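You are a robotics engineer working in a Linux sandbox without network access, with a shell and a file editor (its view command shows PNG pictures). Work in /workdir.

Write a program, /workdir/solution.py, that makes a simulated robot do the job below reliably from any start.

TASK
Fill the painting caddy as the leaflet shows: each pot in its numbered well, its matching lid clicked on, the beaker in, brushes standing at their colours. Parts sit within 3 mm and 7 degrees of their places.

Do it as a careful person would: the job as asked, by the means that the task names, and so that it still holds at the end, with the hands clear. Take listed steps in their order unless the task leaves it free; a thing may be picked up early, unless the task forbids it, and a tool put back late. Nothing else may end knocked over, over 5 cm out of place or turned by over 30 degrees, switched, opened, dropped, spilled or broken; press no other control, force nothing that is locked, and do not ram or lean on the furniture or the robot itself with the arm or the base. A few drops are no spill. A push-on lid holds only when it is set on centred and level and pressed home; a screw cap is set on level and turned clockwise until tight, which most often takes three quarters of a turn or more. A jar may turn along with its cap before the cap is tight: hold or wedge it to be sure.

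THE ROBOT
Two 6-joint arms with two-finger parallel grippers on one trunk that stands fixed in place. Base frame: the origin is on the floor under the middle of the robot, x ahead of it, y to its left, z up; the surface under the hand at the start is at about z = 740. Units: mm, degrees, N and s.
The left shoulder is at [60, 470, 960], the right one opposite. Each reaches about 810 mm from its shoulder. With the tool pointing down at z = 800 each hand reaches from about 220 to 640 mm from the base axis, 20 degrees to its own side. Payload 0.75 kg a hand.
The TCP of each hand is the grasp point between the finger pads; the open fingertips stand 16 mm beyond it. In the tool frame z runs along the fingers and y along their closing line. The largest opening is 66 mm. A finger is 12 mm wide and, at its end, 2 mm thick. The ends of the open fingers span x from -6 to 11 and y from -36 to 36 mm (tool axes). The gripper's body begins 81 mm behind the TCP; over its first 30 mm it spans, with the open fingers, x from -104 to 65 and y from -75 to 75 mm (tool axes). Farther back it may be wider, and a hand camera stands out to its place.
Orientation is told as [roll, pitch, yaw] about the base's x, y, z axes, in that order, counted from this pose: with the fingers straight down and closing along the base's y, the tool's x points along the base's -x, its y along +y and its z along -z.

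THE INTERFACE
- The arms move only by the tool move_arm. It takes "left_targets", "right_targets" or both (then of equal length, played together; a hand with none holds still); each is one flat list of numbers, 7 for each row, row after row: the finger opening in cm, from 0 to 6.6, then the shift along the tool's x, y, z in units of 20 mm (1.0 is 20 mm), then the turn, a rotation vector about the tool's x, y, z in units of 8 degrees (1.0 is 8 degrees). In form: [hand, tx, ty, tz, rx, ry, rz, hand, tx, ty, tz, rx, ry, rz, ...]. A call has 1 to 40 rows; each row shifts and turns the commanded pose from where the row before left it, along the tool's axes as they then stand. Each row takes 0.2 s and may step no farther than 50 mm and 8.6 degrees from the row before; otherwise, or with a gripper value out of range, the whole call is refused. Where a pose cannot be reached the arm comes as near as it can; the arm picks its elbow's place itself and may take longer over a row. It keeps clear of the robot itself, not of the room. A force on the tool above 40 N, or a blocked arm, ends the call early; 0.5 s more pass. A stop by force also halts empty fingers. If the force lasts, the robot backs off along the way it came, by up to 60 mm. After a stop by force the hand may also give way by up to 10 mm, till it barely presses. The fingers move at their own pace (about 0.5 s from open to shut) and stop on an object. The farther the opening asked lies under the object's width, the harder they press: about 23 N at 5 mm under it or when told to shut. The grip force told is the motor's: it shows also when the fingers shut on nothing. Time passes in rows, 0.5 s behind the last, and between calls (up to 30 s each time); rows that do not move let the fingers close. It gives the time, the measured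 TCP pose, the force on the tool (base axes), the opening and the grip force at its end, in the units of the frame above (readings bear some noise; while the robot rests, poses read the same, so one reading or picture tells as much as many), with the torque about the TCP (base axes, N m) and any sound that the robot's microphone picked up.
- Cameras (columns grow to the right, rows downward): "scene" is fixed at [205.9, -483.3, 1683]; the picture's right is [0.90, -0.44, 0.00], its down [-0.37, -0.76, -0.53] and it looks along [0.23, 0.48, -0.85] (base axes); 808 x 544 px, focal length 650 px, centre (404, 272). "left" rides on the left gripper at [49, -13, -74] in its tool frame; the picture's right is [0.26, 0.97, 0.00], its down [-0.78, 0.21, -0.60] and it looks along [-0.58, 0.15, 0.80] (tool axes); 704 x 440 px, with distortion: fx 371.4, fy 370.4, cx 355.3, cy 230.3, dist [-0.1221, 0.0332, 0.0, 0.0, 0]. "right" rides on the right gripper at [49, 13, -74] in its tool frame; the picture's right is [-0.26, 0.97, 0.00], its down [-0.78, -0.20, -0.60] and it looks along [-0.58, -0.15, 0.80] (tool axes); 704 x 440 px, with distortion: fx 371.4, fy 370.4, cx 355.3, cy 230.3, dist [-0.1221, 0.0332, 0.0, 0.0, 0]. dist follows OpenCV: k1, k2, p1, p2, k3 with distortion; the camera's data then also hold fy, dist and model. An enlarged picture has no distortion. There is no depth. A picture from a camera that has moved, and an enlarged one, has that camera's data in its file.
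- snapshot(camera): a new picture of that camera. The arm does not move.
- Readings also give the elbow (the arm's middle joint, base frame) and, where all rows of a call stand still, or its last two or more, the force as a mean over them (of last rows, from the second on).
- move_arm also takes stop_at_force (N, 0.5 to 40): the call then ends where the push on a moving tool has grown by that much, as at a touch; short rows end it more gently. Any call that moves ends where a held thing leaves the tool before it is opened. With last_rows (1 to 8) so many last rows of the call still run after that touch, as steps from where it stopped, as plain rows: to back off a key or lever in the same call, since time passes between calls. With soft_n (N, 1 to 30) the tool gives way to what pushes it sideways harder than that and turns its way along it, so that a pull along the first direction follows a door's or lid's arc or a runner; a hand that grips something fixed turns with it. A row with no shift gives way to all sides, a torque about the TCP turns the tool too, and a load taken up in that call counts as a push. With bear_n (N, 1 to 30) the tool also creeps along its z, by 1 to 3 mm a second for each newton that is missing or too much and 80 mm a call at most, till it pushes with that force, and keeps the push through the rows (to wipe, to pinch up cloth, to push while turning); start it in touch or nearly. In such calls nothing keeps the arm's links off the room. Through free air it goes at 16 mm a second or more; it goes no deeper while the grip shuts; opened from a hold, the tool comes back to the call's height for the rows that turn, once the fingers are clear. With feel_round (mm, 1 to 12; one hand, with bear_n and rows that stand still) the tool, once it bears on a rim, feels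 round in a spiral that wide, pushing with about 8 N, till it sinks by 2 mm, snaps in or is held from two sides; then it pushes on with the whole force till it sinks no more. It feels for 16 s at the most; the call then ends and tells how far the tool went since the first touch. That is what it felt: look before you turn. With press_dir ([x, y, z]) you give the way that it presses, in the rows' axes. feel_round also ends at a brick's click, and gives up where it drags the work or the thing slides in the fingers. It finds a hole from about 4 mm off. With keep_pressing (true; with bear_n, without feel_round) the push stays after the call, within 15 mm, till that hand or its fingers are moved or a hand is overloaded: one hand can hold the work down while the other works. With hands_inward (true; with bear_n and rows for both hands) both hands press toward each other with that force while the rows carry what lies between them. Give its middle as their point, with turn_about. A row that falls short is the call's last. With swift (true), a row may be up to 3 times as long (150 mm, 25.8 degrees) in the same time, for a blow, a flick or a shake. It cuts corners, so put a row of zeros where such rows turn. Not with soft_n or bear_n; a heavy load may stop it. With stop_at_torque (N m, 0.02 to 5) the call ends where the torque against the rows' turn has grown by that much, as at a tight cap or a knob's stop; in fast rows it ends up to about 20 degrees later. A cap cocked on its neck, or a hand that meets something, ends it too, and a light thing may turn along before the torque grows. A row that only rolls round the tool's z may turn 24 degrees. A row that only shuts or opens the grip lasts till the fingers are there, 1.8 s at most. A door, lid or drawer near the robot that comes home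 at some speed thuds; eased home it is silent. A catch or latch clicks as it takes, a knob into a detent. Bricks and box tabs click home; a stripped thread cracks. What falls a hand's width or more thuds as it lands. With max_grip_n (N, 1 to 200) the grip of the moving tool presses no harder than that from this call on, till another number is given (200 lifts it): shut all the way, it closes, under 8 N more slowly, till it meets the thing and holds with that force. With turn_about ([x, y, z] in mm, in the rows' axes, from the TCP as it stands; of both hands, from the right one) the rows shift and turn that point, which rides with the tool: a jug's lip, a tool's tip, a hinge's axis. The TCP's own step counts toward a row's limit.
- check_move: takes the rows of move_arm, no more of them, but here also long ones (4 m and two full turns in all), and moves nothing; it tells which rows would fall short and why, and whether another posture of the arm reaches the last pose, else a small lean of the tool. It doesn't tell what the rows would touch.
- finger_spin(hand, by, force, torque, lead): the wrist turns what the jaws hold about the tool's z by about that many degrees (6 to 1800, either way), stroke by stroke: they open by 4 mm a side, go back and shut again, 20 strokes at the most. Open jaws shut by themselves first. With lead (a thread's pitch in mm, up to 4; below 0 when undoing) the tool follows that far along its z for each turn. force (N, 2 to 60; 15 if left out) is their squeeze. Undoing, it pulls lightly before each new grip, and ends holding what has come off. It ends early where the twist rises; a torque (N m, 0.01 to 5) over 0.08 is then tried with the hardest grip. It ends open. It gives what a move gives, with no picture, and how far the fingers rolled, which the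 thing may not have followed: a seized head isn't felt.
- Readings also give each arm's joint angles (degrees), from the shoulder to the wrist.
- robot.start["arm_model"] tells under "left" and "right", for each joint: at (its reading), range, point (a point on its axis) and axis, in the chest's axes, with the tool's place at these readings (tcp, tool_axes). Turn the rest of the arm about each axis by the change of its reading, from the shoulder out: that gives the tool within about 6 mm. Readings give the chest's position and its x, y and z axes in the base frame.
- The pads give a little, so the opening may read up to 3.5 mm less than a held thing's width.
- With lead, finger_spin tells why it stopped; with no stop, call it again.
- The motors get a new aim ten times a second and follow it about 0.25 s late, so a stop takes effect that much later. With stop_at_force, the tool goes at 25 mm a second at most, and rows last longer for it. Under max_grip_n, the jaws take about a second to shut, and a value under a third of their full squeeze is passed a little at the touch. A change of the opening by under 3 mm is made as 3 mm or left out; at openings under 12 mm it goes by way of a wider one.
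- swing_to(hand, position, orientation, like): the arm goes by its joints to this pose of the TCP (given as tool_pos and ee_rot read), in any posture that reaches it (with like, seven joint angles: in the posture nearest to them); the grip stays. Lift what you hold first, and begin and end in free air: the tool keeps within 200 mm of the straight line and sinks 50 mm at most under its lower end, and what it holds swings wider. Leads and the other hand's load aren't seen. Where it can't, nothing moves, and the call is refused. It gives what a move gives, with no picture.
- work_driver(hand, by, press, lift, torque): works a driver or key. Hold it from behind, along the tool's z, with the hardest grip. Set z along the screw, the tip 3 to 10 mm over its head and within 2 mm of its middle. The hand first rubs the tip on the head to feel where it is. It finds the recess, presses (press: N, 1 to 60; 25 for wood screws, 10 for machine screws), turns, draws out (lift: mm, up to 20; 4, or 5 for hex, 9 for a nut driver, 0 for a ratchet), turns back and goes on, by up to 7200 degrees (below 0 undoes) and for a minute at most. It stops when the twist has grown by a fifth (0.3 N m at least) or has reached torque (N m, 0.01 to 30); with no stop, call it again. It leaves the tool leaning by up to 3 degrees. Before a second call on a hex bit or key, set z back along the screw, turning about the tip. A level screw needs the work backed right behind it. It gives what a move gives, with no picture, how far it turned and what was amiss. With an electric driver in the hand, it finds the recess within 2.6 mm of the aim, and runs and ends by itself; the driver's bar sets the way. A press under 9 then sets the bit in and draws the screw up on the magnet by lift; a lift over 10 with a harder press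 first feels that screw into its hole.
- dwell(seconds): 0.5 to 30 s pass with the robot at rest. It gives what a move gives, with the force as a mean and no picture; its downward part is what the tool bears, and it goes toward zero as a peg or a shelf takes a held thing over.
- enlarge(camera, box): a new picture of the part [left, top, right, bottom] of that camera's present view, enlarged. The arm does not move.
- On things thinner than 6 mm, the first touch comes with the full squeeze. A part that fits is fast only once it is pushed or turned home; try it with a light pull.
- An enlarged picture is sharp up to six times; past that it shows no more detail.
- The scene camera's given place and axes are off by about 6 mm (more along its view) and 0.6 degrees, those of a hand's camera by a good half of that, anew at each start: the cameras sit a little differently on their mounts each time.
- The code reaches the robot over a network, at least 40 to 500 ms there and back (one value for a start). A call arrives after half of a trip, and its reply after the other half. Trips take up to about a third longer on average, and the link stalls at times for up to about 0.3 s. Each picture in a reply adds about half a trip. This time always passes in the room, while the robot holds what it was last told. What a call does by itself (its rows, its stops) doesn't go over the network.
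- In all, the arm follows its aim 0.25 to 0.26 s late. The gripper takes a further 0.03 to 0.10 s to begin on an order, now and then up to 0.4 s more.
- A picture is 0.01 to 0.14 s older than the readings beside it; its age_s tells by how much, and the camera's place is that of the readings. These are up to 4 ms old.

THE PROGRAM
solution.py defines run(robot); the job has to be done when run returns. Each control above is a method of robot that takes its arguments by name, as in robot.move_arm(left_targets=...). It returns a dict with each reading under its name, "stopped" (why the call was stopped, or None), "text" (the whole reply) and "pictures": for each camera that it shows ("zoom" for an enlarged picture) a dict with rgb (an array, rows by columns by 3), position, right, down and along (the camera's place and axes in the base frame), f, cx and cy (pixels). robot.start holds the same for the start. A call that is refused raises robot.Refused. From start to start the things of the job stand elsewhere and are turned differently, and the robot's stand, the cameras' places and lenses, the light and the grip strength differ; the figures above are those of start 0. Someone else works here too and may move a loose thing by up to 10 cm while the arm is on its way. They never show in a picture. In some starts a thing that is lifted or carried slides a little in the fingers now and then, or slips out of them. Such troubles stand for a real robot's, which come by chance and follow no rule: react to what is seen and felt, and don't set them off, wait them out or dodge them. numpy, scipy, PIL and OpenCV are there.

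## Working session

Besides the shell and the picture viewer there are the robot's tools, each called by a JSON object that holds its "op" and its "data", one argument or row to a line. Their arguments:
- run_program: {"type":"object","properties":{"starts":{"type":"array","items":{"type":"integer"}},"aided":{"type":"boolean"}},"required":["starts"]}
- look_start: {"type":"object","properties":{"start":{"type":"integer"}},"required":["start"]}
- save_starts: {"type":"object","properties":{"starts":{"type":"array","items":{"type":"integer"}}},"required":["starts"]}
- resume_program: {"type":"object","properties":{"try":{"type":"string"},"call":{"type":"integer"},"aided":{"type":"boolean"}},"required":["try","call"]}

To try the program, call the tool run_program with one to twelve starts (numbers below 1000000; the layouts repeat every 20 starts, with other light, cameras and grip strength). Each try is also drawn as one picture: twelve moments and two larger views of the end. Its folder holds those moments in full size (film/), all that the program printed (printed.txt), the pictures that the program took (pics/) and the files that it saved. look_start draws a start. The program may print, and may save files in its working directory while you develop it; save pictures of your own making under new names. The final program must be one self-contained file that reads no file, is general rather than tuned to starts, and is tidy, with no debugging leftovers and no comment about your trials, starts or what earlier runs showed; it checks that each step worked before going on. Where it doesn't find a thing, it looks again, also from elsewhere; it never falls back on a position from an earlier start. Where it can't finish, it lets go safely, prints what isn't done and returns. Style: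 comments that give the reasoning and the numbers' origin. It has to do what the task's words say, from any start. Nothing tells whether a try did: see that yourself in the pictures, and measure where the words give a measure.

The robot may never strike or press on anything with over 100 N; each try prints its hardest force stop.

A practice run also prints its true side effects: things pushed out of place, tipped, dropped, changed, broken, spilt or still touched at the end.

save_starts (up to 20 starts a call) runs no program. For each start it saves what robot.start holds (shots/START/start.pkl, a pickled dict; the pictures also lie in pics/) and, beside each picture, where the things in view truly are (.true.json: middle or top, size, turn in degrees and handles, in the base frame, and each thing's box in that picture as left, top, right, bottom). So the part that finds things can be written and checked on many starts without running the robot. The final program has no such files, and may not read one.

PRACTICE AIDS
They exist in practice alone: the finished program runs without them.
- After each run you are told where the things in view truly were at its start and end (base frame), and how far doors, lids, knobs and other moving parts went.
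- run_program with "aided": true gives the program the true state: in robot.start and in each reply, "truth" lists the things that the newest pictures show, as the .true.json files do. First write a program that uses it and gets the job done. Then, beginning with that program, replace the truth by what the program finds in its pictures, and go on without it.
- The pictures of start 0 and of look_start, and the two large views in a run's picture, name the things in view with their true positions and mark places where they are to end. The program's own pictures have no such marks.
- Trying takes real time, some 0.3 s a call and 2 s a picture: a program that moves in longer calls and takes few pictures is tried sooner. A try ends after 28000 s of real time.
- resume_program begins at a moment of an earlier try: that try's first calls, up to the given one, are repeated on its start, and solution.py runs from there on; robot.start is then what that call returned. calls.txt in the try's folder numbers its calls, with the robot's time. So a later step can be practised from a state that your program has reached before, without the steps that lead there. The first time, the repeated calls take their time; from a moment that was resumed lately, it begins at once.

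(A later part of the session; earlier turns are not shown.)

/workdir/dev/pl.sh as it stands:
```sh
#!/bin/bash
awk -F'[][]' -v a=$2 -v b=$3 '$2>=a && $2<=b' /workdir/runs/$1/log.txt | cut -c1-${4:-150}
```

```bash
cd /workdir; cat src/70_cell.py
```

```text
# ---------------------------------------------------------------- looking and moving about

class Cell:
    """The robot and what it knows of the table."""

    def __init__(self, robot):
        self.robot = robot
        self.left, self.right = self.arms = [Arm(robot, "left"), Arm(robot, "right")]
        self.calibration = Calibration(self.arms)
        self.caddy = None
        self.rack = {}          # a box round each brush's slot
        self.parked = set()
        self.survey_views = itertools.cycle([(370, -5), (300, 12), (420, 5)])       # distance and lean
        self.pots = [Thing(POT, paint, well - WELL_DEPTH * UP) for paint, well in zip(PAINTS, WELLS)]
        self.lids = [Thing(LID, pot.colour, pot.place + 28 * UP) for pot in self.pots]      # on the pot's shoulder
        self.beaker = Thing(BEAKER, "white", BEAKER_WELL - WELL_DEPTH * UP)
        self.brushes = [Thing(BRUSH, colour, hole - HOLE_DEPTH * UP) for colour, hole in zip(HANDLES, HOLES)]
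        self.things = self.pots + self.lids + [self.beaker] + self.brushes                  # the leaflet's order

    # ---- what is where

    def cylinders(self, without=()):
        standing = []
        for thing in self.things:
            if thing in without or any(arm.held is thing for arm in self.arms):
                continue
            if thing.placed:
                standing.append((self.caddy.out(thing.place), thing.shape.radius, thing.shape.height))
            elif thing.pose and thing.shape is not BRUSH:
                standing.append((thing.pose.p, thing.shape.radius, thing.shape.height))
        return standing

    def room(self, without=(), rack=True):
        boxes = (caddy_boxes(self.caddy) if self.caddy else []) + (list(self.rack.values()) if rack else [])
        for brush in self.brushes:
            if brush.pose and not brush.placed and brush not in without and self.right.held is not brush:
                frame = Pose(brush.pose.p, rz(bearing(brush.pose.axis)))
                boxes.append((frame, vec(0, -7, 0), vec(160, 7, 7)))
        return Room(self.cylinders(without), boxes)

    # ---- moving

    def travel(self, arm, goal, opening=None, step=40.0, beside=False):
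        """Go to a posture through free air. The other arm makes room unless it works `beside`."""
        other = self.arms[arm is self.left]
        if not beside and other not in self.parked:
            self.park(other)
        self.parked.discard(arm)
        for tries_left in (2, 1, 0):
            try:
                return arm.follow(self.route(arm, goal, step), opening)
            except Stall:
                if not tries_left:
                    raise

    def route(self, arm, goal, step):
        """The lowest way to a posture that keeps the hand and its load 14 mm clear, else the clearest."""
        points = hand_points(arm, arm.width if arm.held else OPEN)
        if arm.held:
            points = np.vstack([points, arm.hold.out(body_points(arm.held.shape))])
        room, best, enough = self.room(), (-math.inf, []), 14
        if norm(arm.tool(goal).p - arm.tool().p) < 60:      # a short way need be no clearer than its ends
            enough = min(enough, *(room.gap_along(arm, [q], points) - 1 for q in (arm.q, goal)))
        for height in (0, 800, 820, 840, 860, 885, 910, 950, 1000, 1050):
            stops = [arm.q, arm.raised(arm.q, height), arm.raised(goal, height), goal]
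            legs = [arm.sweep(a, b, step) if abs(a - b).max() > 0.01 else [] for a, b in zip(stops, stops[1:])]
            gap = room.gap_along(arm, stops[1:2] + legs[1], points)
            if gap > best[0]:
                best = (gap, legs[0] + legs[1] + legs[2])
            if gap >= enough:
                break
        return best[1] or [goal]

    def park(self, arm):
        """Above the arm's own corner of the table, out of the other one's way."""
        if arm not in self.parked:
            self.travel(arm, arm.posture(vec(330, -430 * arm.sign, 960), 10), beside=True)
            self.parked.add(arm)

    # ---- looking

    def look(self, arm):
        view = View(self.robot.snapshot(camera=arm.side)["pictures"][arm.side], arm.eye())
        view.hide_fingers(arm.mount, arm.width)
        view.balance(arm.casts)
        mark(self, arm)  #D
        return view

    def look_at(self, arm, point, distance, lean=0, roll=0, swing=0):
        """A picture with `point` just above the gap between the fingertips; from farther off or with more
        lean if need be."""
        room, hand = self.room(), hand_points(arm, OPEN)
        if arm.held:
            hand = np.vstack([hand, arm.hold.out(body_points(arm.held.shape))])
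        for more, lean in itertools.product(range(0, 200, 25), range(lean, 75, 3)):
            q = arm.posture(point, lean, arm.mount.out(unit(vec(0, -0.25, 1)) * (distance + more)), swing, roll)
            if arm.spare(q) > 3.5 and arm.tool(q).p[2] > TABLE + 105 and room.gap_along(arm, [q], hand) > 20:
                self.travel(arm, q, None if arm.held else OPEN)
                view = self.look(arm)
                if arm.held:
                    view.hide((arm.tool() * arm.hold).out(body_points(arm.held.shape)), margin=10)
                return view
        raise Trouble("no view of that place is within reach")

    def match_caddy(self, view):
        fit = fit_edges([view], self.caddy, caddy_outline(self.cylinders()), (2, 2, 1, 0.3, 0.3, 0.4), (10, 7, 5, 3, 2))
        log("  caddy_in", fit.agree, fit.visible, fit.pose.minus(self.caddy))  #D
        return fit

    def caddy_in(self, view):
        """The caddy's pose as this very picture has it, if it stands where it did; else None. What is
        measured against it is free of the arm's errors."""
        fit = self.match_caddy(view)
        return fit.pose if fit.agree > 25 and fit.share > 0.7 else None

    def find_caddy(self, view, near, doubt):
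        """Fit the caddy where it is expected, else search for it; None if it is not in the picture."""
        covers = self.cylinders()
        fit = fit_edges([view], near, caddy_outline(covers), (10, 10, 10, 3, 3, 3), (14, 10, 6, 4, 3, 2))
        if fit.share < 0.75:
            fit = search_caddy(view, near, doubt, [cover for cover in covers if cover[0][2] < TABLE + 5])
        log("caddy", fit.agree, fit.visible, fit.pose.minus(near))  #D
        return fit if fit.share > 0.65 and fit.agree > 100 else None

    def calibrate(self):
        """Each camera looks at its own fingers, and then at the caddy with every joint in a new place."""
        for arm in self.arms:
            self.park(arm)
        for arm in self.arms:
            for _ in range(3):
                view = View(self.robot.snapshot(camera=arm.side)["pictures"][arm.side], arm.mount)
                fit = fit_edges([view], Pose(), finger_outline(arm.width), (4, 4, 4, 0.2, 0.2, 0.2), (40, 30, 20, 10, 5, 3))
                log("fingers", fit.agree, fit.visible)  #D
                if fit.share > 0.8:
                    self.calibration.add_fingers(arm, fit)
                    break
                self.look_at(arm, vec(450, -300 * arm.sign, TABLE), 300)
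            if not self.caddy:
                self.discover_caddy(arm)
            sights = 0
            for lean, roll, distance in ((5, 0, 380), (-5, 0, 260), (35, -70, 330), (45, 140, 330), (30, 0, 230)):
                view = self.look_at(arm, self.caddy.out((40 * arm.sign, 0, PLATE[2])), distance, lean, roll * arm.sign)
                fit = self.find_caddy(view, self.caddy, 4)
                if fit:
                    self.calibration.add_caddy(arm, view, fit)
                    self.caddy = self.calibration.caddy
                    sights += 1
            if sights < 3:
                raise Trouble(f"the {arm.side} camera has not seen the caddy well enough")
        log(self.calibration.x)  #D

    def discover_caddy(self, arm):
        """Search the middle of the table, and then to either side of it."""
        for x, y in ((560, 60), (560, 220), (560, -100), (430, 60)):
            near = Pose((x, y, TABLE), rz(-90))
            view = self.look_at(arm, near.out((-40, 0, PLATE[2])), 400, 15)
            fit = self.find_caddy(view, near, 4)
            if fit:
                self.calibration.caddy_moved(fit.pose)
                self.calibration.add_caddy(arm, view, fit)
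                self.caddy = self.calibration.caddy
                return
        raise Trouble("the caddy is not to be seen")

    def refind_caddy(self, arm, near):
        """Measure the caddy's place afresh, after it has been moved."""
        for lean, distance in ((10, 330), (30, 400), (0, 420)):
            view = self.look_at(arm, near.out((20 * arm.sign, 0, PLATE[2])), distance, lean)
            fit = self.find_caddy(view, near, 0)
            if fit:
                self.calibration.caddy_moved(fit.pose)
                self.calibration.add_caddy(arm, view, fit)
                self.caddy = self.calibration.caddy
                return
        raise Trouble("the caddy is not to be seen")

    def read_dots(self):
        """Give each brush the hole behind the dot of its colour, and put them in order from the left."""
        for distance, lean in ((260, 10), (330, 25), (220, 30)):
            view = self.look_at(self.right, self.caddy.out(DOTS[1]), distance, lean)
            caddy = self.caddy_in(view)
            if caddy:
                dots = [view.colours(caddy.out(dot + 3 * ring(8)))[0] for dot in DOTS]
                colours = [handle_of(np.median(dot, 0)) if len(dot) else None for dot in dots]
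                log("dots", colours, [hue_saturation_value(np.median(dot, 0)) for dot in dots])  #D
                if set(colours) == set(HANDLES):
                    for brush, colour in zip(self.brushes, colours):
                        brush.colour = colour
                    return
        raise Trouble("the dots at the brush holes cannot be read")

    def notice(self, view, things, centre, half):
        """Note where those of the things are that the picture shows near `centre`; give them."""
        sights = []
        for shape in {thing.shape for thing in things} - {BRUSH}:
            for colour, fit in spot_round(view, shape, centre, half):
                sights += [(thing, fit) for thing in things if (thing.shape, thing.colour) == (shape, colour)]
        brushes = [thing for thing in things if thing.shape is BRUSH]
        if brushes and view.pose.p[1] < 150:
            for colour, fit in spot_brushes(view, centre + brushes[0].lies_at * UP, half):
                sights += [(brush, fit) for brush in brushes if brush.colour == colour]
        noticed = []
        for thing, fit in sorted(sights, key=lambda sight: -sight[1].share):
            top = fit.pose.out((0, 0, 0 if thing.shape is BRUSH else thing.shape.height))
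            sight = view.pose.p - top
            over_plate = self.caddy.into(top + sight * max(0, TABLE + PLATE[2] - top[2]) / sight[2])
            # A well is a circle too, and at a shallow angle so is many a thing.
            if thing in noticed or (abs(over_plate[:2]) < PLATE[:2]).all() or unit(sight)[2] < 0.42:
                continue
            same = thing.pose and norm(fit.pose.p - thing.pose.p) < 12
            if not thing.pose or (norm(sight) < thing.seen_from if same else fit.share > thing.match - 0.03):
                log("  seen", thing, fit.pose.p, fit.agree, fit.visible, round(norm(sight)), "" if not thing.pose else fit.pose.p - thing.pose.p)  #D
                for other in self.loose():
                    if other.shape is thing.shape and other.pose and norm(other.pose.p - fit.pose.p) < 12:
                        other.pose = None       # it has been moved, or mistaken for this one
                thing.pose, thing.seen_from, thing.match = fit.pose, norm(sight), fit.share
                if thing in self.rack:
                    racked = Room([], self.rack.values()).gap(fit.pose.out([(0, 0, 70)]) - 20 * UP, table=False) < 0
                    thing.lies_at = RACK_HEIGHT if racked else BRUSH.radius
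            noticed.append(thing)
        for lid, pot in itertools.product(self.lids, self.pots):
            # From straight above and in a glare, a pot can pass for a lid.
            if lid.pose and pot.pose and not pot.placed and norm(lid.pose.p - pot.pose.p) < 26:
                lid.pose = None
        return noticed

    def loose(self):
        return [thing for thing in self.things if not thing.placed and all(arm.held is not thing for arm in self.arms)]

    def survey(self, wanted=None):
        """Look over the table: from a few places, and from more while a wanted thing is missing."""
        usual = [(self.left, p) for p in ((390, 470), (600, 470), (610, 280), (400, 240))] + \
                [(self.right, p) for p in ((400, -60), (610, -140), (590, -350), (380, -330))]
        more = [(self.right, p) for p in ((480, -230), (470, -470), (700, -250), (320, -180), (520, -40))] + \
               [(self.left, p) for p in ((500, 360), (490, 570), (700, 380), (650, 150), (320, 350), (350, 80))]
        distance, lean = next(self.survey_views)
        for n, (arm, (x, y)) in enumerate(usual + more):
            missing = [thing for thing in wanted or self.loose() if not thing.pose]
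            if not missing and (wanted or n >= len(usual)):
                break
            view = self.look_at(arm, vec(x, y, TABLE), distance, lean)
            self.notice(view, self.loose(), vec(x + 50, y, TABLE), 270)
        for brush in self.brushes:
            if brush.pose and brush not in self.rack:
                # The rack reaches 22 mm to either side of each brush, from 12 to 133 mm along it.
                self.rack[brush] = (Pose(brush.pose.p, rz(bearing(brush.pose.axis))), vec(10, -24, 0), vec(135, 24, 3))
```

```bash
cd /workdir; cat src/80_job.py
```

```text
# ---------------------------------------------------------------- handling things

# How high over a thing's foot the fingertips take it: a lid just clear of the table, a pot by the part
# that stays above its well, the beaker near its rim, a brush by its thick part and high enough for the
# hand to clear the beaker.
GRIP_HEIGHT = {LID: 3.0, POT: 20.5, BEAKER: 52.0, BRUSH: 88.0}
# Degrees that the joints must have left in the caddy; to press a lid on, the commands lead by about 4.
SPARE = {POT: 2.0, BEAKER: 2.0, LID: 5.0, BRUSH: 2.0}
# Level distances from the shoulder up to which the left arm fills a well with its hand leaning about
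# 40 degrees at most, and the right arm a brush hole with 60.
EASY_REACH = {POT: 705.0, LID: 705.0, BEAKER: 712.0, BRUSH: 755.0}
LEANS = range(12, 56, 2)
SWINGS = (0, 15, -15, 30, -30, 45, -45, 65, -65, 90, -90)
# A thing beyond reach can be taken short of its middle: leaning far, the fingertips' upper corners lie 6 mm
# ahead of the lower ones, and 6 mm more put the contact at 20 degrees, where the pads still hold.
SHORTS = (0, 6, 12)
WRIST_BEND = 10.0       # with the wrist straighter than this, turning aside would swing the forearm round


def fingertip(lean, short=0):
    """The point of the tool that should be on an upright thing's axis. The fingers touch with their tips,
    and a leaning one with its lower corner; that may stay `short` of the axis."""
    return vec(3.9 + 3.8 * np.clip(lean / 30, -1, 1), 0, 16) + short * ry(lean - 90)[:, 2]


def pinch(lean, depth):
    """The point between the fingers that lies `depth` above the lower corner of their 10 mm wide tips."""
    return vec(3.9, 0, 16 - (depth - 4.9 * abs(math.sin(lean * DEG))) / math.cos(lean * DEG))


def shakiness(q):
    """The arm's aim wavers by about half a millimetre. This is the factor by which the elbow, straight at
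    11.3 degrees, answers to that; with the other joints stuck in their friction it reaches the hand."""
    return 1 / math.sin((q[2] - 11.3) / 2 * DEG)


def opening_for(shape):
    return min(OPEN, 2 * shape.radius + (14 if shape is BRUSH else 18))


def pivoted(pose, tool, R):
    """The pose of a held thing after it has turned by R about the fingertips."""
    pivot = tool.out((4, 0, 12))
    return Pose(pivot + R @ (pose.p - pivot), R @ pose.R)


def on_table(point):
    return vec(point[0], point[1], TABLE)


class Grip:
    """A way to take a thing: the posture there, the point between the fingers, and the posture at its goal."""

    def __init__(self, arm, here, point, there):
        self.arm, self.here, self.point, self.there = arm, here, point, there


class Handler(Cell):

    # ---- choosing a grip

    def leeway(self, arm, q, shape, room):
        """How clear of other things the open hand stays on its last 40 mm to posture q."""
        points, tool = hand_points(arm, opening_for(shape)), arm.tool(q)
        gap = room.gap(np.vstack([tool.out(points - (0, 0, back)) for back in (0, 12, 25, 40)]), table=False)
        return min(gap, tool.out(points[48:])[:, 2].min() - TABLE)

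    def approach(self, arm, shape, foot, lean, point, room, spare):
        """The posture in which the hand is round an upright thing at `foot`, turned to be clear of the rest."""
        best = (2.0, None)
        for swing in SWINGS:
            q = arm.posture(foot + GRIP_HEIGHT[shape] * UP, lean, point, swing)
            if arm.spare(q) < spare or (swing and abs(q[4]) < WRIST_BEND):
                continue
            gap = self.leeway(arm, q, shape, room)
            if gap > (4 if shape is BRUSH else 7):
                return q
            if gap > best[0]:
                best = (gap, q)
        return best[1]

    def plan(self, arm, thing, foot, spare=1.5, short=0):
        """The best grip by which the arm can both take a round thing and stand it at `foot`, or None. The
        thing stays upright only if the hand leans alike at both. More lean bends the elbow and so steadies
        the hand, but brings its body near the table; at a reach of 700 mm this balance gives 40 degrees."""
        room = self.room([thing] + [pot for pot in self.pots if pot.placed and pot.colour == thing.colour])
        best = (math.inf, None)
        for lean in LEANS:
            if (lean / 30) ** 2 + 1.5 > best[0]:
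                break
            point = fingertip(lean, short)
            there = self.approach(arm, thing.shape, foot, lean, point, room, spare)
            here = None if there is None else self.approach(arm, thing.shape, thing.pose.p, lean, point, room, 0.7)
            if here is not None:
                cost = (lean / 30) ** 2 + max(shakiness(there), 0.7 * shakiness(here))
                if cost < best[0]:
                    best = (cost, Grip(arm, here, point, there))
        return best[1]

    def free_spots(self, thing, near, keep_off=()):
        """Spots on the table with room for a round thing and the fingers, the nearest first."""
        room = self.room([thing])
        room.boxes += keep_off
        spots = [vec(x, y, TABLE) for x in range(320, 660, 20) for y in range(-300, 561, 20)]
        spots.sort(key=lambda spot: norm(spot - near))
        return (spot for spot in spots if room.gap(spot + body_points(thing.shape), table=False) > 24)

    def can_take(self, thing, without=(), shorts=SHORTS):
        """Whether an arm could get its fingers round a round thing if those others were not there."""
        room = self.room([thing, *without])
        return any(self.approach(arm, thing.shape, thing.pose.p, lean, fingertip(lean, short), room, 0.7) is not None
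                   for short in shorts for arm in self.arms for lean in LEANS)

    def plan_relay(self, thing, keep_off=()):
        """A grip, how short it is, and a free spot that bring a round thing within easy reach of the left
        arm; or None."""
        for short in SHORTS:
            spots = (spot for spot in self.free_spots(thing, vec(400, np.clip(thing.pose.p[1], 0, 500), TABLE), keep_off)
                     if norm(spot - thing.pose.p) > 30 and 290 < norm((spot - self.left.shoulder)[:2]) < 620)
            for spot in itertools.islice(spots, 25 if self.can_take(thing, shorts=[short]) else 0):
                for arm in sorted(self.arms, key=lambda arm: norm(arm.shoulder - thing.pose.p)):
                    grip = self.plan(arm, thing, spot, short=short)
                    if grip:
                        return grip, short, spot
        return None

    # ---- taking and putting down

    def hover(self, thing, grip):
        """Look at a round thing from just behind the grip; tell whether it is still about there."""
        arm, was = grip.arm, thing.pose
        tool = arm.tool(grip.here)
        # From this far back along the fingers the camera sees the whole of it.
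        back = tool.shifted(-(52 + 0.5 * thing.shape.height) * tool.axis)
        self.travel(arm, arm.solve(grip.here, back, free=0.3), opening_for(thing.shape))
        view = self.look(arm)
        fit = thing.shape.search(view, was, (4, 4, 1, 0.2, 0.2, 0.01))
        log("  hover", fit.agree, fit.visible, fit.pose.p - was.p, colour_of(view, thing.shape, fit.pose))  #D
        if fit.share > 0.65 and colour_of(view, thing.shape, fit.pose) in (thing.colour, None):
            thing.pose, thing.seen_from = fit.pose, norm(view.pose.p - was.p)
            return True
        thing.pose = None
        self.find(thing, was.p)
        return False

    def find(self, thing, near=None):
        """Look for a thing round where it was, then on the caddy, then all over the table."""
        if near is not None:
            arm = min(self.arms, key=lambda arm: norm(arm.shoulder - near))
            for distance, lean in ((330, 0), (400, 20)):
                if not thing.pose:
                    self.notice(self.look_at(arm, on_table(near), distance, lean), self.loose(), on_table(near), 220)
        if not thing.pose and thing.shape is not BRUSH:
            self.find_on_caddy(thing)
        if not thing.pose:
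            self.survey([thing])
        if not thing.pose:
            raise Lost(f"the {thing} is not to be seen")

    def find_on_caddy(self, thing):
        """A thing that has fallen may stand in a well or on the plate, a lid also on a pot or another lid."""
        levels = (PLATE[2] - WELL_DEPTH, PLATE[2]) + ((45.5, 55) if thing.shape is LID else ())
        fits = []
        for x in (-80, 0, 80):
            centre = self.caddy.out((x, 0, 0))
            view = self.look_at(self.left, centre + 40 * UP, 240, 15)
            for level in levels:
                fits += [fit for colour, fit in spot_round(view, thing.shape, centre + level * UP, 100)
                         if colour == thing.colour and (abs(self.caddy.into(fit.pose.p)[:2]) < PLATE[:2]).all()]
        if fits:
            log("  on caddy", [(f.agree, f.visible, self.caddy.into(f.pose.p)) for f in fits])  #D
            thing.pose = max(fits, key=lambda f: f.agree * f.share).pose

    def close_in(self, arm, q, point, depth):
        """Bring the open fingers to where they have `depth` left to go down, along their own length."""
        goal = arm.tool(q)
        before = goal.shifted(depth / goal.axis[2] * goal.axis + 4 * UP)
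        arm.follow(arm.sweep(arm.q, arm.solve(q, before, point, free=0.3), 16))

    def reach_to(self, thing, grip):
        """Put the open fingers round the thing. A last look, while they are still above it, makes sure
        that neither comes down on it."""
        arm, shape = grip.arm, thing.shape
        for _ in range(3):
            self.close_in(arm, grip.here, grip.point, 14 if shape is BRUSH else shape.height - GRIP_HEIGHT[shape] + 3)
            fit = shape.search(self.look(arm), thing.pose, (2, 2, 1, 0.3, 0.3, 0.3))
            log("  close", fit.agree, fit.visible, fit.pose.minus(thing.pose))  #D
            if fit.share < 0.55:
                break
            aside = (fit.pose.p - thing.pose.p) * (1, 1, 0)
            if norm(aside) < 2:
                return arm.follow(arm.sweep(arm.q, grip.here, 8), touching=True)
            thing.pose = thing.pose.shifted(aside)
            grip.here = arm.solve(grip.here, arm.tool(grip.here).shifted(aside), grip.point, free=0.3)
        raise Trouble(f"the {thing} is no longer before the fingers")

    def shut_on(self, arm, q, point, width):
        """Trim the hand to posture q and shut the fingers on something of that width."""
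        miss = arm.settle(q, point, within=1.3, tries=3)
        if norm(miss) > 2.5:
            miss = arm.settle(q, point, within=2.0, tries=5)
        if norm(miss) > 3.5:
            raise Trouble("the fingers do not get to their place")
        arm.relax()
        arm.set_fingers(0)
        log("  shut", miss, arm.width)  #D
        if abs(arm.width - (width - 1.5)) > 3.5:        # the pads give by up to 3.5 mm
            raise Trouble("the fingers have not closed on what they should")

    def take(self, thing, grip):
        """With the open fingers round the thing, shut them and lift it."""
        arm = grip.arm
        self.shut_on(arm, grip.here, grip.point, 2 * thing.shape.radius)
        # The fingers have pushed it to their middle and square to them.
        hold = arm.tool().inverse() * thing.pose
        along = hold.into(grip.point)[2]
        R = aligning(hold.axis, hold.axis * (1, 0, 1)) @ hold.R
        arm.held, arm.hold = thing, Pose(hold.out((0, 0, along)) * (1, 0, 1) - along * R[:, 2], R)
        arm.clicked = False
        arm.shift(20 * UP, grip.point, 6)

    def see_hold(self, arm, view):
        """Measure how the thing lies in the fingers, for it may have slid. A wide search can take one edge
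        for its neighbour, so what it finds has to be clearly better than the near match."""
        thing, tool = arm.held, arm.tool()
        expected, best = tool * arm.hold, None
        guesses = [(0, 0, 1.2), (0, 0, 2.5)] + [(down, tip, 2.5) for tip in (0, 8, -8, 16, -16) for down in (3, 6, 0, 10, -3)]
        for down, tip, off in guesses:
            start = pivoted(expected, tool, turn(tip * tool.R[:, 1])).shifted(-down * UP)
            fit = thing.shape.fit([view], start, (3, 3, 3, 3, 3, 0.01), off)
            if not best or fit.agree > best.agree * (1.2 if down or tip else 1) + 2:
                best = fit
            if best.share > 0.8:
                break
        log("  hold", best.agree, best.visible, down, tip, best.pose.minus(expected), arm.width)  #D
        if best.share < 0.55:
            raise Trouble(f"the {thing} is not in the fingers as it should be")
        arm.hold = tool.inverse() * best.pose
        view.hide(best.pose.out(body_points(thing.shape)), margin=6)

    def upright_at(self, arm, q, foot):
        """The posture near q in which the held thing stands upright with its foot at `foot`."""
        tool = arm.tool(q)
        R = aligning((tool * arm.hold).axis, UP) @ tool.R
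        q = arm.solve(q, Pose(foot - R @ arm.hold.p, R), arm.hold.p, free=0.05)
        if arm.spare(q) < 0 or norm(arm.tool(q).out(arm.hold.p) - foot) > 0.5:
            raise Trouble(f"the {arm.held} cannot be brought there as it is held")
        return q

    def push_down(self, arm, q, force, point=None):
        """Go to posture q, where the held thing should rest, and push it down. Gives how far it is above there."""
        start, point = arm.q, arm.hold.p if point is None else point
        n = max(1, math.ceil(norm(arm.tool(q).p - arm.tool().p) / 3))
        arm.follow([start + (q - start) * (i + 1) / n for i in range(n)], touching=True,
                   lead=arm.lead(q, -force * UP, point))
        miss = arm.tool().out(point) - arm.tool(q).out(point)
        log("  pushed", force, miss, arm.force, arm.width, arm.clicked)  #D
        return miss[2]

    def let_go(self, arm, more=13.0):
        thing = arm.held
        arm.relax()
        thing.pose, thing.seen_from = arm.tool() * arm.hold, math.inf
        arm.set_fingers(min(OPEN, arm.width + more))
        arm.held = None

    def draw_back(self, arm):
        arm.shift(4 * UP - 55 * arm.tool().axis, step=14)

    def set_down(self, arm, q, spot):
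        """Stand the held thing on the table."""
        thing = arm.held
        self.travel(arm, self.upright_at(arm, q, spot + 18 * UP), step=32)
        self.see_hold(arm, self.look(arm))
        arm.follow(arm.sweep(arm.q, self.upright_at(arm, q, spot + 4 * UP), 8))
        self.push_down(arm, self.upright_at(arm, q, spot), 1.5)
        self.let_go(arm)
        thing.pose = Pose(on_table(thing.pose.p))
        self.draw_back(arm)

    def relay(self, thing, keep_off=()):
        """Move a round thing to a free spot."""
        for _ in range(5):
            way = self.plan_relay(thing, keep_off)
            if not way:
                self.make_room(thing, keep_off)
                continue
            grip, short, spot = way
            log("relay", thing, grip.arm.side, spot, short)  #D
            grip = self.plan(grip.arm, thing, spot, short=short) if self.hover(thing, grip) else None
            if grip:
                self.reach_to(thing, grip)
                self.take(thing, grip)
                return self.set_down(grip.arm, grip.there, spot)
        raise Trouble(f"the {thing} cannot be moved")

    def make_room(self, thing, keep_off):
        """Move away a neighbour that hems a thing in: one that would set it free, else the nearest."""
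        def distance(other):
            return norm(other.pose.p - thing.pose.p)

        if not self.can_take(thing, self.loose()):
            raise Lost(f"the {thing} is out of reach")
        keep_off = [*keep_off, (thing.pose, vec(-70, -70, 0), vec(70, 70, 70))]
        near = [other for other in self.loose()
                if other is not thing and other.shape is not BRUSH and other.pose and distance(other) < 160]
        for other in sorted(near, key=lambda other: (not self.can_take(thing, [other]), distance(other))):
            if self.plan_relay(other, keep_off):
                log("make room for", thing, other)  #D
                return self.relay(other, keep_off)
        raise Lost(f"the {thing} is hemmed in")

    def fetch_round(self, thing):
        """Get a round thing into the left hand, leaning as its place requires."""
        seen = False
        for _ in range(7):
            left, right = (norm((thing.pose.p - arm.shoulder)[:2]) for arm in self.arms)
            far = left > max(right, EASY_REACH[thing.shape])
            grip = None if far else self.plan(self.left, thing, self.caddy.out(thing.place), SPARE[thing.shape])
            if not grip:
                self.relay(thing)
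                seen = False
            elif seen:
                log("fetch", thing, grip.here, grip.there)  #D
                self.reach_to(thing, grip)
                self.take(thing, grip)
                return grip
            else:
                seen = self.hover(thing, grip)
        raise Trouble(f"the {thing} does not stay where it is seen")

    # ---- brushes
    # A brush is taken lying and stood bristles up, so the hand leans 90 degrees more at the hole than where
    # it takes it. To reach the hole it must take it leaning back, which it can only near the shoulder.

    def over_brush(self, pose, lean, point):
        """The posture with `point` on a lying brush; a positive lean points the fingers toward the bristles."""
        R = rz(bearing(pose.axis)) @ ry(180 - lean)
        return self.right.joints(Pose(pose.out((0, 0, GRIP_HEIGHT[BRUSH])) - R @ point, R))

    def suits_brush(self, q, room):
        """Whether the hand can come to posture q from 45 mm back along its fingers."""
        arm = self.right
        if arm.spare(q) < 2 or abs(q[4]) < WRIST_BEND:
            return False
        tool = arm.tool(q)
        return arm.spare(arm.joints(tool.shifted(-45 * tool.axis))) > 2 and self.leeway(arm, q, BRUSH, room) > 3

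    def plan_brush(self, brush, pose, room):
        """A grip on the brush lying at `pose` with which it can be stood in its hole, or None."""
        arm = self.right
        depth = min(7.5, pose.p[2] - TABLE - 1.7)       # the fingertips stay off the table, or the rack's floor
        for lean in (-30, -35, -25, -40, -20, -15):
            point = pinch(lean, depth)
            here = self.over_brush(pose, lean, point)
            if self.suits_brush(here, room):
                there = self.approach(arm, BRUSH, self.caddy.out(brush.place), 90 + lean, point, room, SPARE[BRUSH])
                if there is not None:
                    return Grip(arm, here, point, there)
        return None

    def free_beds(self, brush):
        """Poses on a free part of the table from which the brush can be taken for its hole."""
        room, below = self.room([brush]), on_table(self.right.shoulder) + BRUSH.radius * UP
        for out, direction in itertools.product((410, 370, 450), (20, 35, 5, 50, -5)):
            pose = lying(below + (out - GRIP_HEIGHT[BRUSH]) * rz(direction)[:, 0], direction)
            if (pose.p[0] > 310 and room.gap(pose.out(body_points(BRUSH)), table=False) > 30
                    and self.plan_brush(brush, pose, room)):
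                yield pose

    def plan_brush_relay(self, brush, room):
        """A grip that takes the brush from where it lies to one of those poses."""
        arm = self.right
        for pose in self.free_beds(brush):
            for lean in sorted(range(-40, 51, 5), key=lambda lean: abs(lean + 5)):
                point = pinch(lean, BRUSH.radius - 1.7)
                here, there = (self.over_brush(at, lean, point) for at in (brush.pose, pose))
                if self.suits_brush(here, room) and self.suits_brush(there, room):
                    return Grip(arm, here, point, there)
        raise Trouble(f"the {brush} is out of reach or hemmed in")

    def see_brush(self, brush):
        """Find the lying brush afresh in a close picture that shows the whole of it."""
        brushes = [brush] + [other for other in self.brushes if other is not brush and not other.placed]
        for distance in (200, 240, 280, 220, 260):
            middle, height = brush.pose.out((0, 0, 70)), brush.lies_at
            view = self.look_at(self.right, middle, distance, -10)
            brush.seen_from = math.inf
            if brush in self.notice(view, brushes, on_table(middle), 130):
                if norm(brush.pose.out((0, 0, 70)) - middle) < 25 and brush.lies_at == height:
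                    return
            elif distance == 280:
                brush.pose = None
                self.find(brush, middle)

    def hover_brush(self, brush, grip):
        """Look at the brush from just behind the grip; tell whether it is still there."""
        arm, tool = self.right, self.right.tool(grip.here)
        self.travel(arm, arm.solve(grip.here, tool.shifted(-45 * tool.axis)), opening_for(BRUSH))
        fit = BRUSH.search(self.look(arm), brush.pose, (3, 3, 1, 0.5, 0.5, 1.5))
        log("  hover", fit.agree, fit.visible, fit.pose.minus(brush.pose))  #D
        if fit.share > 0.7:
            brush.pose = fit.pose
        return fit.share > 0.7

    def lay_down(self, q):
        """Lay the held brush on the table near posture q. It would roll, so the fingers stay round it."""
        arm, brush = self.right, self.right.held

        def level(height):
            tool, middle = arm.tool(q), arm.hold.out((0, 0, 78))        # the middle of its thick part
            axis = (tool * arm.hold).axis
            R = aligning(axis, axis * (1, 1, 0)) @ tool.R
            return arm.solve(q, Pose(on_table(tool.out(middle)) + (BRUSH.radius + height) * UP - R @ middle, R), middle, 0.3)

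        self.travel(arm, level(20), step=32)
        self.see_hold(arm, self.look(arm))
        arm.follow(arm.sweep(arm.q, level(4), 8))
        self.push_down(arm, level(0), 1, arm.hold.out((0, 0, 78)))
        self.let_go(arm, 10)
        brush.lies_at = BRUSH.radius
        brush.pose = lying(on_table(brush.pose.p) + BRUSH.radius * UP, bearing(brush.pose.axis))

    def fetch_brush(self, brush):
        """Get a brush into the right hand, leaning as its hole requires."""
        arm, room = self.right, self.room([brush], rack=False)

        def any_grip():
            direct = self.plan_brush(brush, brush.pose, room)
            return direct or self.plan_brush_relay(brush, room), bool(direct)

        for _ in range(4):
            self.see_brush(brush)
            if self.hover_brush(brush, any_grip()[0]):
                break
        else:
            raise Trouble(f"the {brush} does not stay where it is seen")
        grip, direct = any_grip()
        log("fetch", brush, direct, grip.here, grip.there)  #D
        self.reach_to(brush, grip)
        self.take(brush, grip)
        if not direct:
            self.lay_down(grip.there)
            grip = self.plan_brush(brush, brush.pose, room)
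            if not grip:
                raise Trouble(f"the {brush} has not come to lie as planned")
            # Tip the hand back over it, the fingertips a little off the table.
            first, last = (90 - angle_between(arm.tool(q).axis, brush.pose.axis) for q in (arm.q, grip.here))
            arm.follow([self.over_brush(brush.pose.shifted(2 * UP), lean, pinch(lean, BRUSH.radius - 1.7))
                        for lean in np.linspace(first, last, 2 + int(abs(last - first) / 4))], touching=True)
            self.take(brush, grip)
        return grip
```

```bash
cd /workdir; cat src/90_job.py
```

```text
# ---------------------------------------------------------------- the job

HANDHOLD = vec(150, -30, 26)        # in the wall between the beaker's well and the caddy's end
WALL = PLATE[0] - BEAKER_WELL[0] - BEAKER_WELL_RADIUS
MAX_SHIFT = 42.0                    # the caddy has to end within 50 mm of where it stood


def towed(caddy, step):
    """Where the caddy goes when its handhold is drawn by a short step: it trails and turns. The 163 mm are
    the measured radius at which the table's friction acts on it."""
    lever = cross(UP, caddy.R @ HANDHOLD) / 163
    shift = np.linalg.solve(np.eye(3) + np.outer(lever, lever), step)
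    return Pose(caddy.p + shift, rz(lever @ shift / 163 / DEG) @ caddy.R)


class Job(Handler):

    def __init__(self, robot):
        super().__init__(robot)
        self.caddy_home = None      # where the caddy stood before the robot drew it

    # ---- bringing the caddy within reach

    def overreach(self, caddy):
        """How far the worst of the empty places lies beyond easy reach."""
        return max(norm((caddy.out(thing.place) - self.arms[thing.shape is BRUSH].shoulder)[:2]) - EASY_REACH[thing.shape]
                   for thing in self.things if not thing.placed)

    def plan_tow(self, home):
        """The caddy's poses along the straight pull that helps most; none if no pull is worth while."""
        best = (self.overreach(self.caddy) - 3, [])
        for direction in (180, 165, 195, 150, 210, 135):
            path = [self.caddy]
            while len(path) < 22 and self.overreach(path[-1]) > 0:
                pose = towed(path[-1], 4 * rz(direction)[:, 0])
                if norm(pose.p - home.p) > MAX_SHIFT or abs(pose.minus(home)[5]) > 20:
                    break
                path.append(pose)
            cost = max(0, self.overreach(path[-1])) + 0.05 * len(path)
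            if cost < best[0]:
                best = (cost, path[1:])
        return best[1]

    def handhold(self, caddy):
        """The right arm's posture with a finger on either side of the wall, and the point between them."""
        arm, point = self.right, vec(3, 0, 10)
        for lean in range(9, 48, 3):
            R = caddy.R @ rz(90) @ ry(180 - lean)
            q = arm.joints(Pose(caddy.out(HANDHOLD) - R @ point, R))
            if arm.spare(q) > 3:
                return q, point
        raise Trouble("the caddy is out of reach")

    def bring_caddy_near(self):
        """Draw the caddy a little toward the robot if its far places are out of easy reach."""
        arm = self.right
        for _ in range(4):
            path = self.plan_tow(self.caddy_home) if self.overreach(self.caddy) > 7 and not self.beaker.placed else []
            if not path:
                return
            log("tow", self.overreach(self.caddy), len(path), path[-1].minus(self.caddy_home))  #D
            self.clear_way(path)
            q, point = self.handhold(self.caddy)
            tool = arm.tool(q)
            self.travel(arm, arm.solve(q, tool.shifted(-60 * tool.axis)), WALL + 18)
            seen = self.caddy_in(self.look(arm))
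            if not seen:
                self.caddy_has_moved(arm)
                continue
            q, point = self.handhold(seen)
            self.close_in(arm, q, point, 13)
            arm.follow(arm.sweep(arm.q, q, 8), touching=True)
            self.shut_on(arm, q, point, WALL + 3)       # the well's side is hollow, so it grips wider
            # No more than 44 mm at a time, so that it cannot go too far even if it does not turn.
            path, held, postures = path[:11], self.caddy.inverse() * arm.tool(), [arm.q]
            for pose in path:
                postures.append(arm.solve(postures[-1], pose * held, point))
            arm.follow(postures[1:], touching=True)
            arm.relax()
            arm.set_fingers(WALL + 18)
            self.draw_back(arm)
            self.refind_caddy(arm, path[-1])

    def caddy_has_moved(self, arm):
        """Find the caddy again. Where someone else has put it is its place from now on."""
        was = self.caddy
        self.refind_caddy(arm, was)
        if norm(self.caddy.p - was.p) > 12:
            self.caddy_home = self.caddy

    def clear_way(self, path):
        """Move aside what stands where the caddy or the hand that draws it will pass."""
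        arm, boxes = self.right, [box for pose in path[::3] + path[-1:] for box in caddy_boxes(pose)[:1]]
        held = self.caddy.inverse() * arm.tool(self.handhold(self.caddy)[0])
        hand = np.vstack([(pose * held).out(hand_points(arm, WALL + 18)) for pose in [self.caddy] + path])
        boxes.append((path[-1], vec(120, -130, 0), vec(200, 0, 30)))
        for thing in self.loose():
            if thing.pose and thing.shape is not BRUSH:
                if (Room([], boxes[:-1]).gap(thing.pose.out(body_points(thing.shape)), table=False) < 14
                        or Room([(thing.pose.p, thing.shape.radius, thing.shape.height)], []).gap(hand) < 5):
                    self.relay(thing, boxes)

    # ---- into the caddy

    def line_up_round(self, thing, q, clear):
        """Bring the held thing over its place; give where its foot belongs as the hand's camera shows it."""
        arm = self.left
        # From this height the camera sees the place beyond the thing.
        self.travel(arm, self.upright_at(arm, q, self.caddy.out(thing.place) + (clear + 28) * UP), step=32)
        view = self.look(arm)
        self.see_hold(arm, view)
        caddy = self.caddy_in(view)
        if thing.shape is LID:
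            # The pot has some play in its well.
            pot = self.pots[self.lids.index(thing)]
            expected = Pose((caddy or self.caddy).out(pot.place))
            fit = POT.fit([view], expected, (1.5, 1.5, 0.4, 0.3, 0.3, 0.01), 1.5 if caddy else 2.5,
                          self.cylinders([pot]), WELL_DEPTH + 1)
            log("  pot", fit.agree, fit.visible, fit.pose.p - expected.p)  #D
            if fit.share > 0.55 and fit.agree > 15:
                return fit.pose.out(thing.place - pot.place)
        return caddy.out(thing.place) if caddy else None

    def line_up_brush(self, brush, q, clear):
        """Bring the held brush over its hole; give where its foot belongs by the right arm's readings. The
        right camera sees neither its end nor the hole, so the left one measures both, from two sides."""
        arm, place = self.right, self.caddy.out(brush.place)
        self.travel(arm, self.upright_at(arm, q, place + (clear + 58) * UP), step=32)      # over the beaker's rim
        self.see_hold(arm, self.look(arm))
        for _ in range(3):
            arm.follow(arm.sweep(arm.q, self.upright_at(arm, q, place + (clear + 12) * UP), 12))
            views = [self.watch(place + (clear + 10) * UP, swings) for swings in ((-40, -30, -20, -10), (20, 10, 0))]
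            if not all(views):
                return None
            seen, tool = self.measure_brush(views), arm.tool()
            tilt = angle_between(seen.axis, UP)
            arm.hold = tool.inverse() * pivoted(tool * arm.hold, tool, aligning((tool * arm.hold).axis, seen.axis))
            if tilt < 3:
                return place - (seen.p - tool.out(arm.hold.p))
        raise Trouble(f"the {brush} does not stay upright in the fingers")

    def measure_brush(self, views):
        """The held brush's pose in the left camera's pictures. The readings may be 10 mm off here, and a
        fit finds a thin thing only from 3 mm."""
        arm, covers, steps = self.right, self.cylinders(), (-9, -4.5, 0, 4.5, 9)
        tool, best = arm.tool(), None
        for tip in (0, 6, -6, 12, -12):
            pose = pivoted(tool * arm.hold, tool, turn(tip * tool.R[:, 1]))
            for shifts in (itertools.product(steps, steps, (0,)), np.outer((-6, -3, 0, 3, 6), UP)):
                fit = max((BRUSH.fit(views, pose.shifted(vec(*shift)), (4, 4, 4, 1.5, 1.5, 0.01), 2.5, covers)
                           for shift in shifts), key=lambda f: f.agree)
                pose = fit.pose
            if not best or fit.agree > best.agree:
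                best = fit
            if best.share > 0.72:
                break
        log("  brush", best.agree, best.visible, best.pose.minus(tool * arm.hold), tip)  #D
        if best.share < 0.6:
            raise Trouble(f"the {arm.held} is not to be seen over its hole")
        return best.pose

    def watch(self, end, swings):
        """A picture of the held brush's end by the left camera, as steep as can be and with nothing before
        it; its pose is corrected by the caddy in it. None if the caddy is not where it was."""
        arm, room, covers = self.left, self.room(), self.cylinders()
        other = self.right.tool().out(hand_points(self.right, self.right.width))
        room.cylinders += [(p, 25, 25) for p in other[::2]] + [(end, BRUSH.radius, BRUSH.height)]
        ways = []
        for swing, lean, distance in itertools.product(swings, range(20, 61, 10), (200, 250, 300)):
            q = arm.posture(end, lean, arm.mount.out(unit(vec(0, -0.25, 1)) * distance), swing)
            if arm.spare(q) > 2 and room.gap_along(arm, [q], hand_points(arm, OPEN)) > 20:
                hidden = any(behind_cylinder(np.array([end, end - 10 * UP]), arm.eye(q).p, foot, radius + 7, height + 3).any()
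                             for foot, radius, height in covers)
                ways.append((100 * hidden + lean - abs(swing) + distance / 20 + 3 * shakiness(q), q))
        if not ways:
            raise Trouble("no view of the brush's end is within reach")
        self.travel(arm, min(ways, key=lambda way: way[0])[1], OPEN, beside=True)
        view = self.look(arm)
        view.hide(other[:48], margin=5)
        view.hide(other[48:], margin=5)
        caddy = self.caddy_in(view)
        if caddy:
            view.pose = self.caddy * caddy.inverse() * view.pose
            return view
        return None

    def put_in(self, thing, grip):
        """Line the held thing up with its place and push it home."""
        arm, q = grip.arm, grip.there
        depth = {LID: 8.0, BRUSH: HOLE_DEPTH}.get(thing.shape, WELL_DEPTH)      # from the first touch to home
        for _ in range(4):
            place = (self.line_up_brush if thing.shape is BRUSH else self.line_up_round)(thing, q, depth)
            if place is None:
                self.caddy_has_moved(self.left)
                continue
            ready = self.upright_at(arm, q, place + (depth + 3) * UP)
            arm.follow(arm.sweep(arm.q, ready, 10))
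            miss = arm.settle(ready, arm.hold.p, within=0.7, tries=8, weight=(1, 1, 0.5))
            log("  ready", miss)  #D
            if self.push_home(arm, ready, place, depth):
                self.let_go(arm)
                thing.pose, thing.clicked = None, arm.clicked
                return self.draw_back(arm)
            arm.follow(arm.sweep(arm.q, self.upright_at(arm, ready, place + (depth + 8) * UP), 5), touching=True)
        raise Trouble(f"the {thing} does not go in")

    def push_home(self, arm, q, place, depth):
        """First lightly, for a thing that sits on the rim stays high and must not be forced."""
        home = self.upright_at(arm, q, place)
        if arm.held.shape is not LID:
            entered = self.upright_at(arm, q, place + (depth - 7) * UP)
            high = self.push_down(arm, entered, 1)
            if 3.5 < high < 6.3:
                high = self.push_down(arm, entered, 5)      # it is on the chamfer, which can guide it in
            if high > 3.5 or self.push_down(arm, home, 3) > 3:
                return False
            # It would have gone down just as well if the caddy had been taken from under it.
            return arm.held.shape is BRUSH or self.caddy_is_there(arm)
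        # A lid rests 1.5 mm above home, and snaps on at about 14 N.
        if self.push_down(arm, home, 3) > 4.5:
            return False
        for force in (16, 22, 28, 33):
            self.push_down(arm, home, force)
            if arm.clicked:
                return True
        return False

    def caddy_is_there(self, arm):
        view = self.look(arm)
        view.hide((arm.tool() * arm.hold).out(body_points(arm.held.shape)), margin=6)
        fit = self.match_caddy(view)
        return fit.visible < 25 or fit.share > 0.5

    def shows(self, view, thing):
        """Whether the picture shows the thing in its place, within the task's 3 mm and 7 degrees."""
        caddy = self.caddy_in(view)
        if not caddy:
            return False
        sunk = {LID: 0.0, BRUSH: HOLE_DEPTH + 1}.get(thing.shape, WELL_DEPTH + 1)
        expected = Pose(caddy.out(thing.place))
        play = 4 if thing.shape is BRUSH else 1.5       # a brush leans in its hole by up to 2.5 degrees
        fit = thing.shape.fit([view], expected, (2, 2, 2, 3, 3, 0.01), play, self.cylinders([thing]), sunk)
        # It is measured where it shows; too deep it cannot be.
        off = fit.pose.out(sunk * UP) - expected.out(sunk * UP)
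        log("  check", thing, fit.agree, fit.visible, np.r_[off, fit.pose.minus(expected)[3:]], colour_of(view, thing.shape, fit.pose))  #D
        return (fit.share > 0.55 and fit.agree > 20 and norm(off * (1, 1, off[2] > 0)) < 3
                and angle_between(fit.pose.axis, UP) < 7 and colour_of(view, thing.shape, fit.pose) in (thing.colour, None))

    def stands_in_place(self, thing, from_here=False):
        """Look whether a thing is in its place; a poor picture is followed by others."""
        thing.placed = True     # so that the hand keeps clear of it
        top = self.caddy.out(thing.place + min(thing.shape.height, 70) * UP)
        thing.placed = (from_here and self.shows(self.look(self.left), thing)) or any(
            self.shows(self.look_at(self.left, top, distance, lean, swing=swing), thing)
            for distance, lean, swing in ((200, 20, 0), (230, 30, -25), (260, 10, 20)))
        return thing.placed

    def fit_in(self, thing):
        log("=====", thing)  #D
        if not thing.pose:
            # It may have gone into its place before a step failed; but a lid that has fallen there is not on.
            if (thing.shape is not LID or thing.clicked) and self.stands_in_place(thing):
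                return
            if thing.clicked:
                raise Trouble(f"the {thing} has clicked on but is not to be seen in its place")
            self.find(thing, thing.lost_at)
        self.bring_caddy_near()
        self.put_in(thing, self.fetch_brush(thing) if thing.shape is BRUSH else self.fetch_round(thing))
        if not self.stands_in_place(thing, thing.shape is not BRUSH):
            raise Trouble(f"the {thing} is not in its place")

    # ---- the whole of it

    def put_aside(self, arm):
        """Put the held thing on a free part of the table."""
        thing = arm.held
        arm.shift((HOLE_DEPTH + 6 if thing.shape is BRUSH else WELL_DEPTH + 6) * UP, arm.hold.p, 5)
        if thing.shape is BRUSH:
            lean = 90 - angle_between(UP, arm.hold.axis)
            for pose in self.free_beds(thing):
                q = self.over_brush(pose, lean, pinch(lean, BRUSH.radius - 1.7))
                if arm.spare(q) > 2:
                    self.lay_down(q)
                    return self.draw_back(arm)
        else:
            lean, room = bearing(-arm.hold.axis[[2, 0]]), self.room()
            for spot in self.free_spots(thing, on_table(arm.tool().p)):
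                q = self.approach(arm, thing.shape, spot, lean, fingertip(lean), room, 6)
                if q is not None:
                    return self.set_down(arm, q, spot)
        raise Trouble(f"there is no room to put the {thing} down")

    def recover(self, gently):
        """After a step that has failed: put down what is still held, and draw the hands back."""
        for arm in self.arms:
            if arm in self.parked and not arm.held:
                continue
            self.parked.discard(arm)
            arm.relax()
            thing = arm.held
            if thing and gently and not arm.has_dropped():
                self.put_aside(arm)
                continue
            arm.held = None
            arm.set_fingers(min(OPEN, max(arm.opening, arm.width + 13)))
            self.draw_back(arm)
            if thing:
                thing.pose, thing.lies_at, thing.lost_at = None, BRUSH.radius, arm.tool().p

    def persist(self, step, *arguments):
        """Do a step, and try it afresh when it fails; tell whether it has worked."""
        for _ in range(4):
            try:
                step(*arguments)
                return True
            except (Trouble, self.robot.Refused) as trouble:
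                log("TROUBLE", trouble)  #D
                reason = trouble
                self.make_safe()
                if isinstance(trouble, Lost):
                    break
        print(f"A step has not worked: {reason}.")
        return False

    def make_safe(self):
        """Empty the hands. What cannot be put aside is let go of at the last, wherever it is."""
        for attempt in range(4):
            try:
                return self.recover(attempt < 3)
            except (Trouble, self.robot.Refused) as trouble:
                log("TROUBLE in recovery", trouble)  #D
                continue

    def inspect(self):
        """Look over the whole of the caddy again; a pot is checked by its lid."""
        things = [thing for thing in self.things if thing.placed]
        things = [thing for thing in things if thing.shape is not POT or not self.lids[self.pots.index(thing)].placed]
        for x in (-100, 0, 110):
            view = self.look_at(self.left, self.caddy.out((x, 10, PLATE[2] + 20)), 250, 20)
            things = [thing for thing in things if not self.shows(view, thing)]
        for thing in things:
            self.stands_in_place(thing)

    def fill_caddy(self):
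        if not self.persist(self.calibrate):
            return
        self.caddy_home = self.caddy
        self.persist(self.read_dots)
        self.persist(self.survey)
        dump(self, "survey")  #D
        for _ in range(2):
            # What fails gets a second turn before the next of the leaflet's stages begins.
            for thing in 2 * self.pots + 2 * self.lids + 2 * [self.beaker] + 2 * self.brushes:
                if not thing.placed and (thing.shape is not LID or self.pots[self.lids.index(thing)].placed):
                    self.persist(self.fit_in, thing)
                    dump(self, str(thing).replace(" ", "_"))  #D
            self.persist(self.inspect)
            if not self.loose():
                return


def run(robot):
    job = Job(robot)
    job.fill_caddy()
    for arm in job.arms:
        job.persist(job.park, arm)
    missing = [str(thing) for thing in job.things if not thing.placed]
    log("DONE" if not missing else "NOT DONE", missing)  #D
    print("Not in place: " + ", ".join(missing) + "." if missing else "The caddy is filled.")
```

```bash
cd /workdir; for s in 3007 3010 3011 3013; do echo == $s; grep -n -E "tow|relay|make room" runs/032_start$s/log.txt | cut -c1-170 | head -22; done; bash dev/pl.sh runs/032_start3015 655 735 150 | head -70
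```

```text
== 3007
48:[48] tow 12.765315480840513 4 [-5.16  9.97  0.    0.    0.   -2.36]
164:[261] relay yellow lid right [400.   0. 740.] 0
185:[299] relay orange lid right [400.   0. 740.] 6
206:[342] relay red lid right [400.   0. 740.] 0
228:[389] relay pink lid right [400.   0. 740.] 0
249:[431] relay purple lid right [400.   0. 740.] 0
270:[471] relay blue lid right [400.   0. 740.] 0
292:[521] relay green lid right [400.   0. 740.] 0
313:[564] relay black lid right [400.   0. 740.] 0
== 3010
54:[66] tow 31.351157970527083 13 [-22.38  19.26   0.     0.     0.    -8.86]
55:[66] relay yellow lid right [400.  20. 740.] 0
64:[95] tow 17.094704588819923 7 [-19.92  21.74   0.     0.     0.   -10.92]
68:[113] tow 9.797244523783775 4 [-20.26  19.85   0.     0.     0.   -12.5 ]
72:[129] tow 7.970572933447443 4 [-24.94  13.68   0.02   0.     0.   -13.7 ]
204:[389] relay orange lid right [400.  20. 740.] 0
241:[465] relay pink lid right [400.  20. 740.] 0
263:[510] relay purple lid right [400.  20. 740.] 0
300:[578] relay green lid right [400.  20. 740.] 0
== 3011
46:[47] tow 49.3513559720609 15 [-30.48 -13.26   0.     0.     0.   -10.34]
50:[60] tow 15.891196282253532 5 [-29.26 -12.12  -0.     0.     0.   -11.71]
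193:[323] relay orange lid right [400.   0. 740.] 0
233:[399] relay pink lid right [400.   0. 740.] 0
255:[444] relay purple lid right [400.   0. 740.] 0
276:[484] relay blue lid right [400.   0. 740.] 0
298:[520] relay green lid right [400.   0. 740.] 0
320:[563] relay black lid right [400.   0. 740.] 0
== 3013
49:[51] tow 30.925456074585327 10 [-12.69  24.3    0.     0.     0.    -6.03]
50:[51] relay pink pot left [400. 180. 740.] 0
56:[67] relay black pot left [440. 220. 740.] 0
65:[98] tow 12.16393922302791 5 [-13.52  23.92   0.06   0.     0.    -9.14]
66:[98] relay blue lid right [380.   0. 740.] 0
74:[118] tow 40.691779473354586 19 [-33.51  24.05   0.     0.     0.   -13.21]
78:[130] tow 27.30584756487417 12 [-27.2   30.65  -0.01   0.     0.   -13.77]
79:[130] relay white beaker left [400. 100. 740.] 0
102:[185] tow 12.318651294886536 6 [-30.55  24.56   0.01   0.     0.   -16.63]
103:[185] relay red lid right [320.   0. 740.] 0
216:[404] relay yellow lid right [340. -60. 740.] 0
238:[440] relay orange lid right [340. -60. 740.] 0
277:[516] relay pink lid right [320.   0. 740.] 0
298:[562] relay purple lid right [320.   0. 740.] 0
334:[623] relay green lid right [380.   0. 740.] 0
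355:[661] relay black lid right [380.   0. 740.] 0awk: fatal: cannot open file `/workdir/runs/runs/032_start3015/log.txt' for reading: No such file or directory
```

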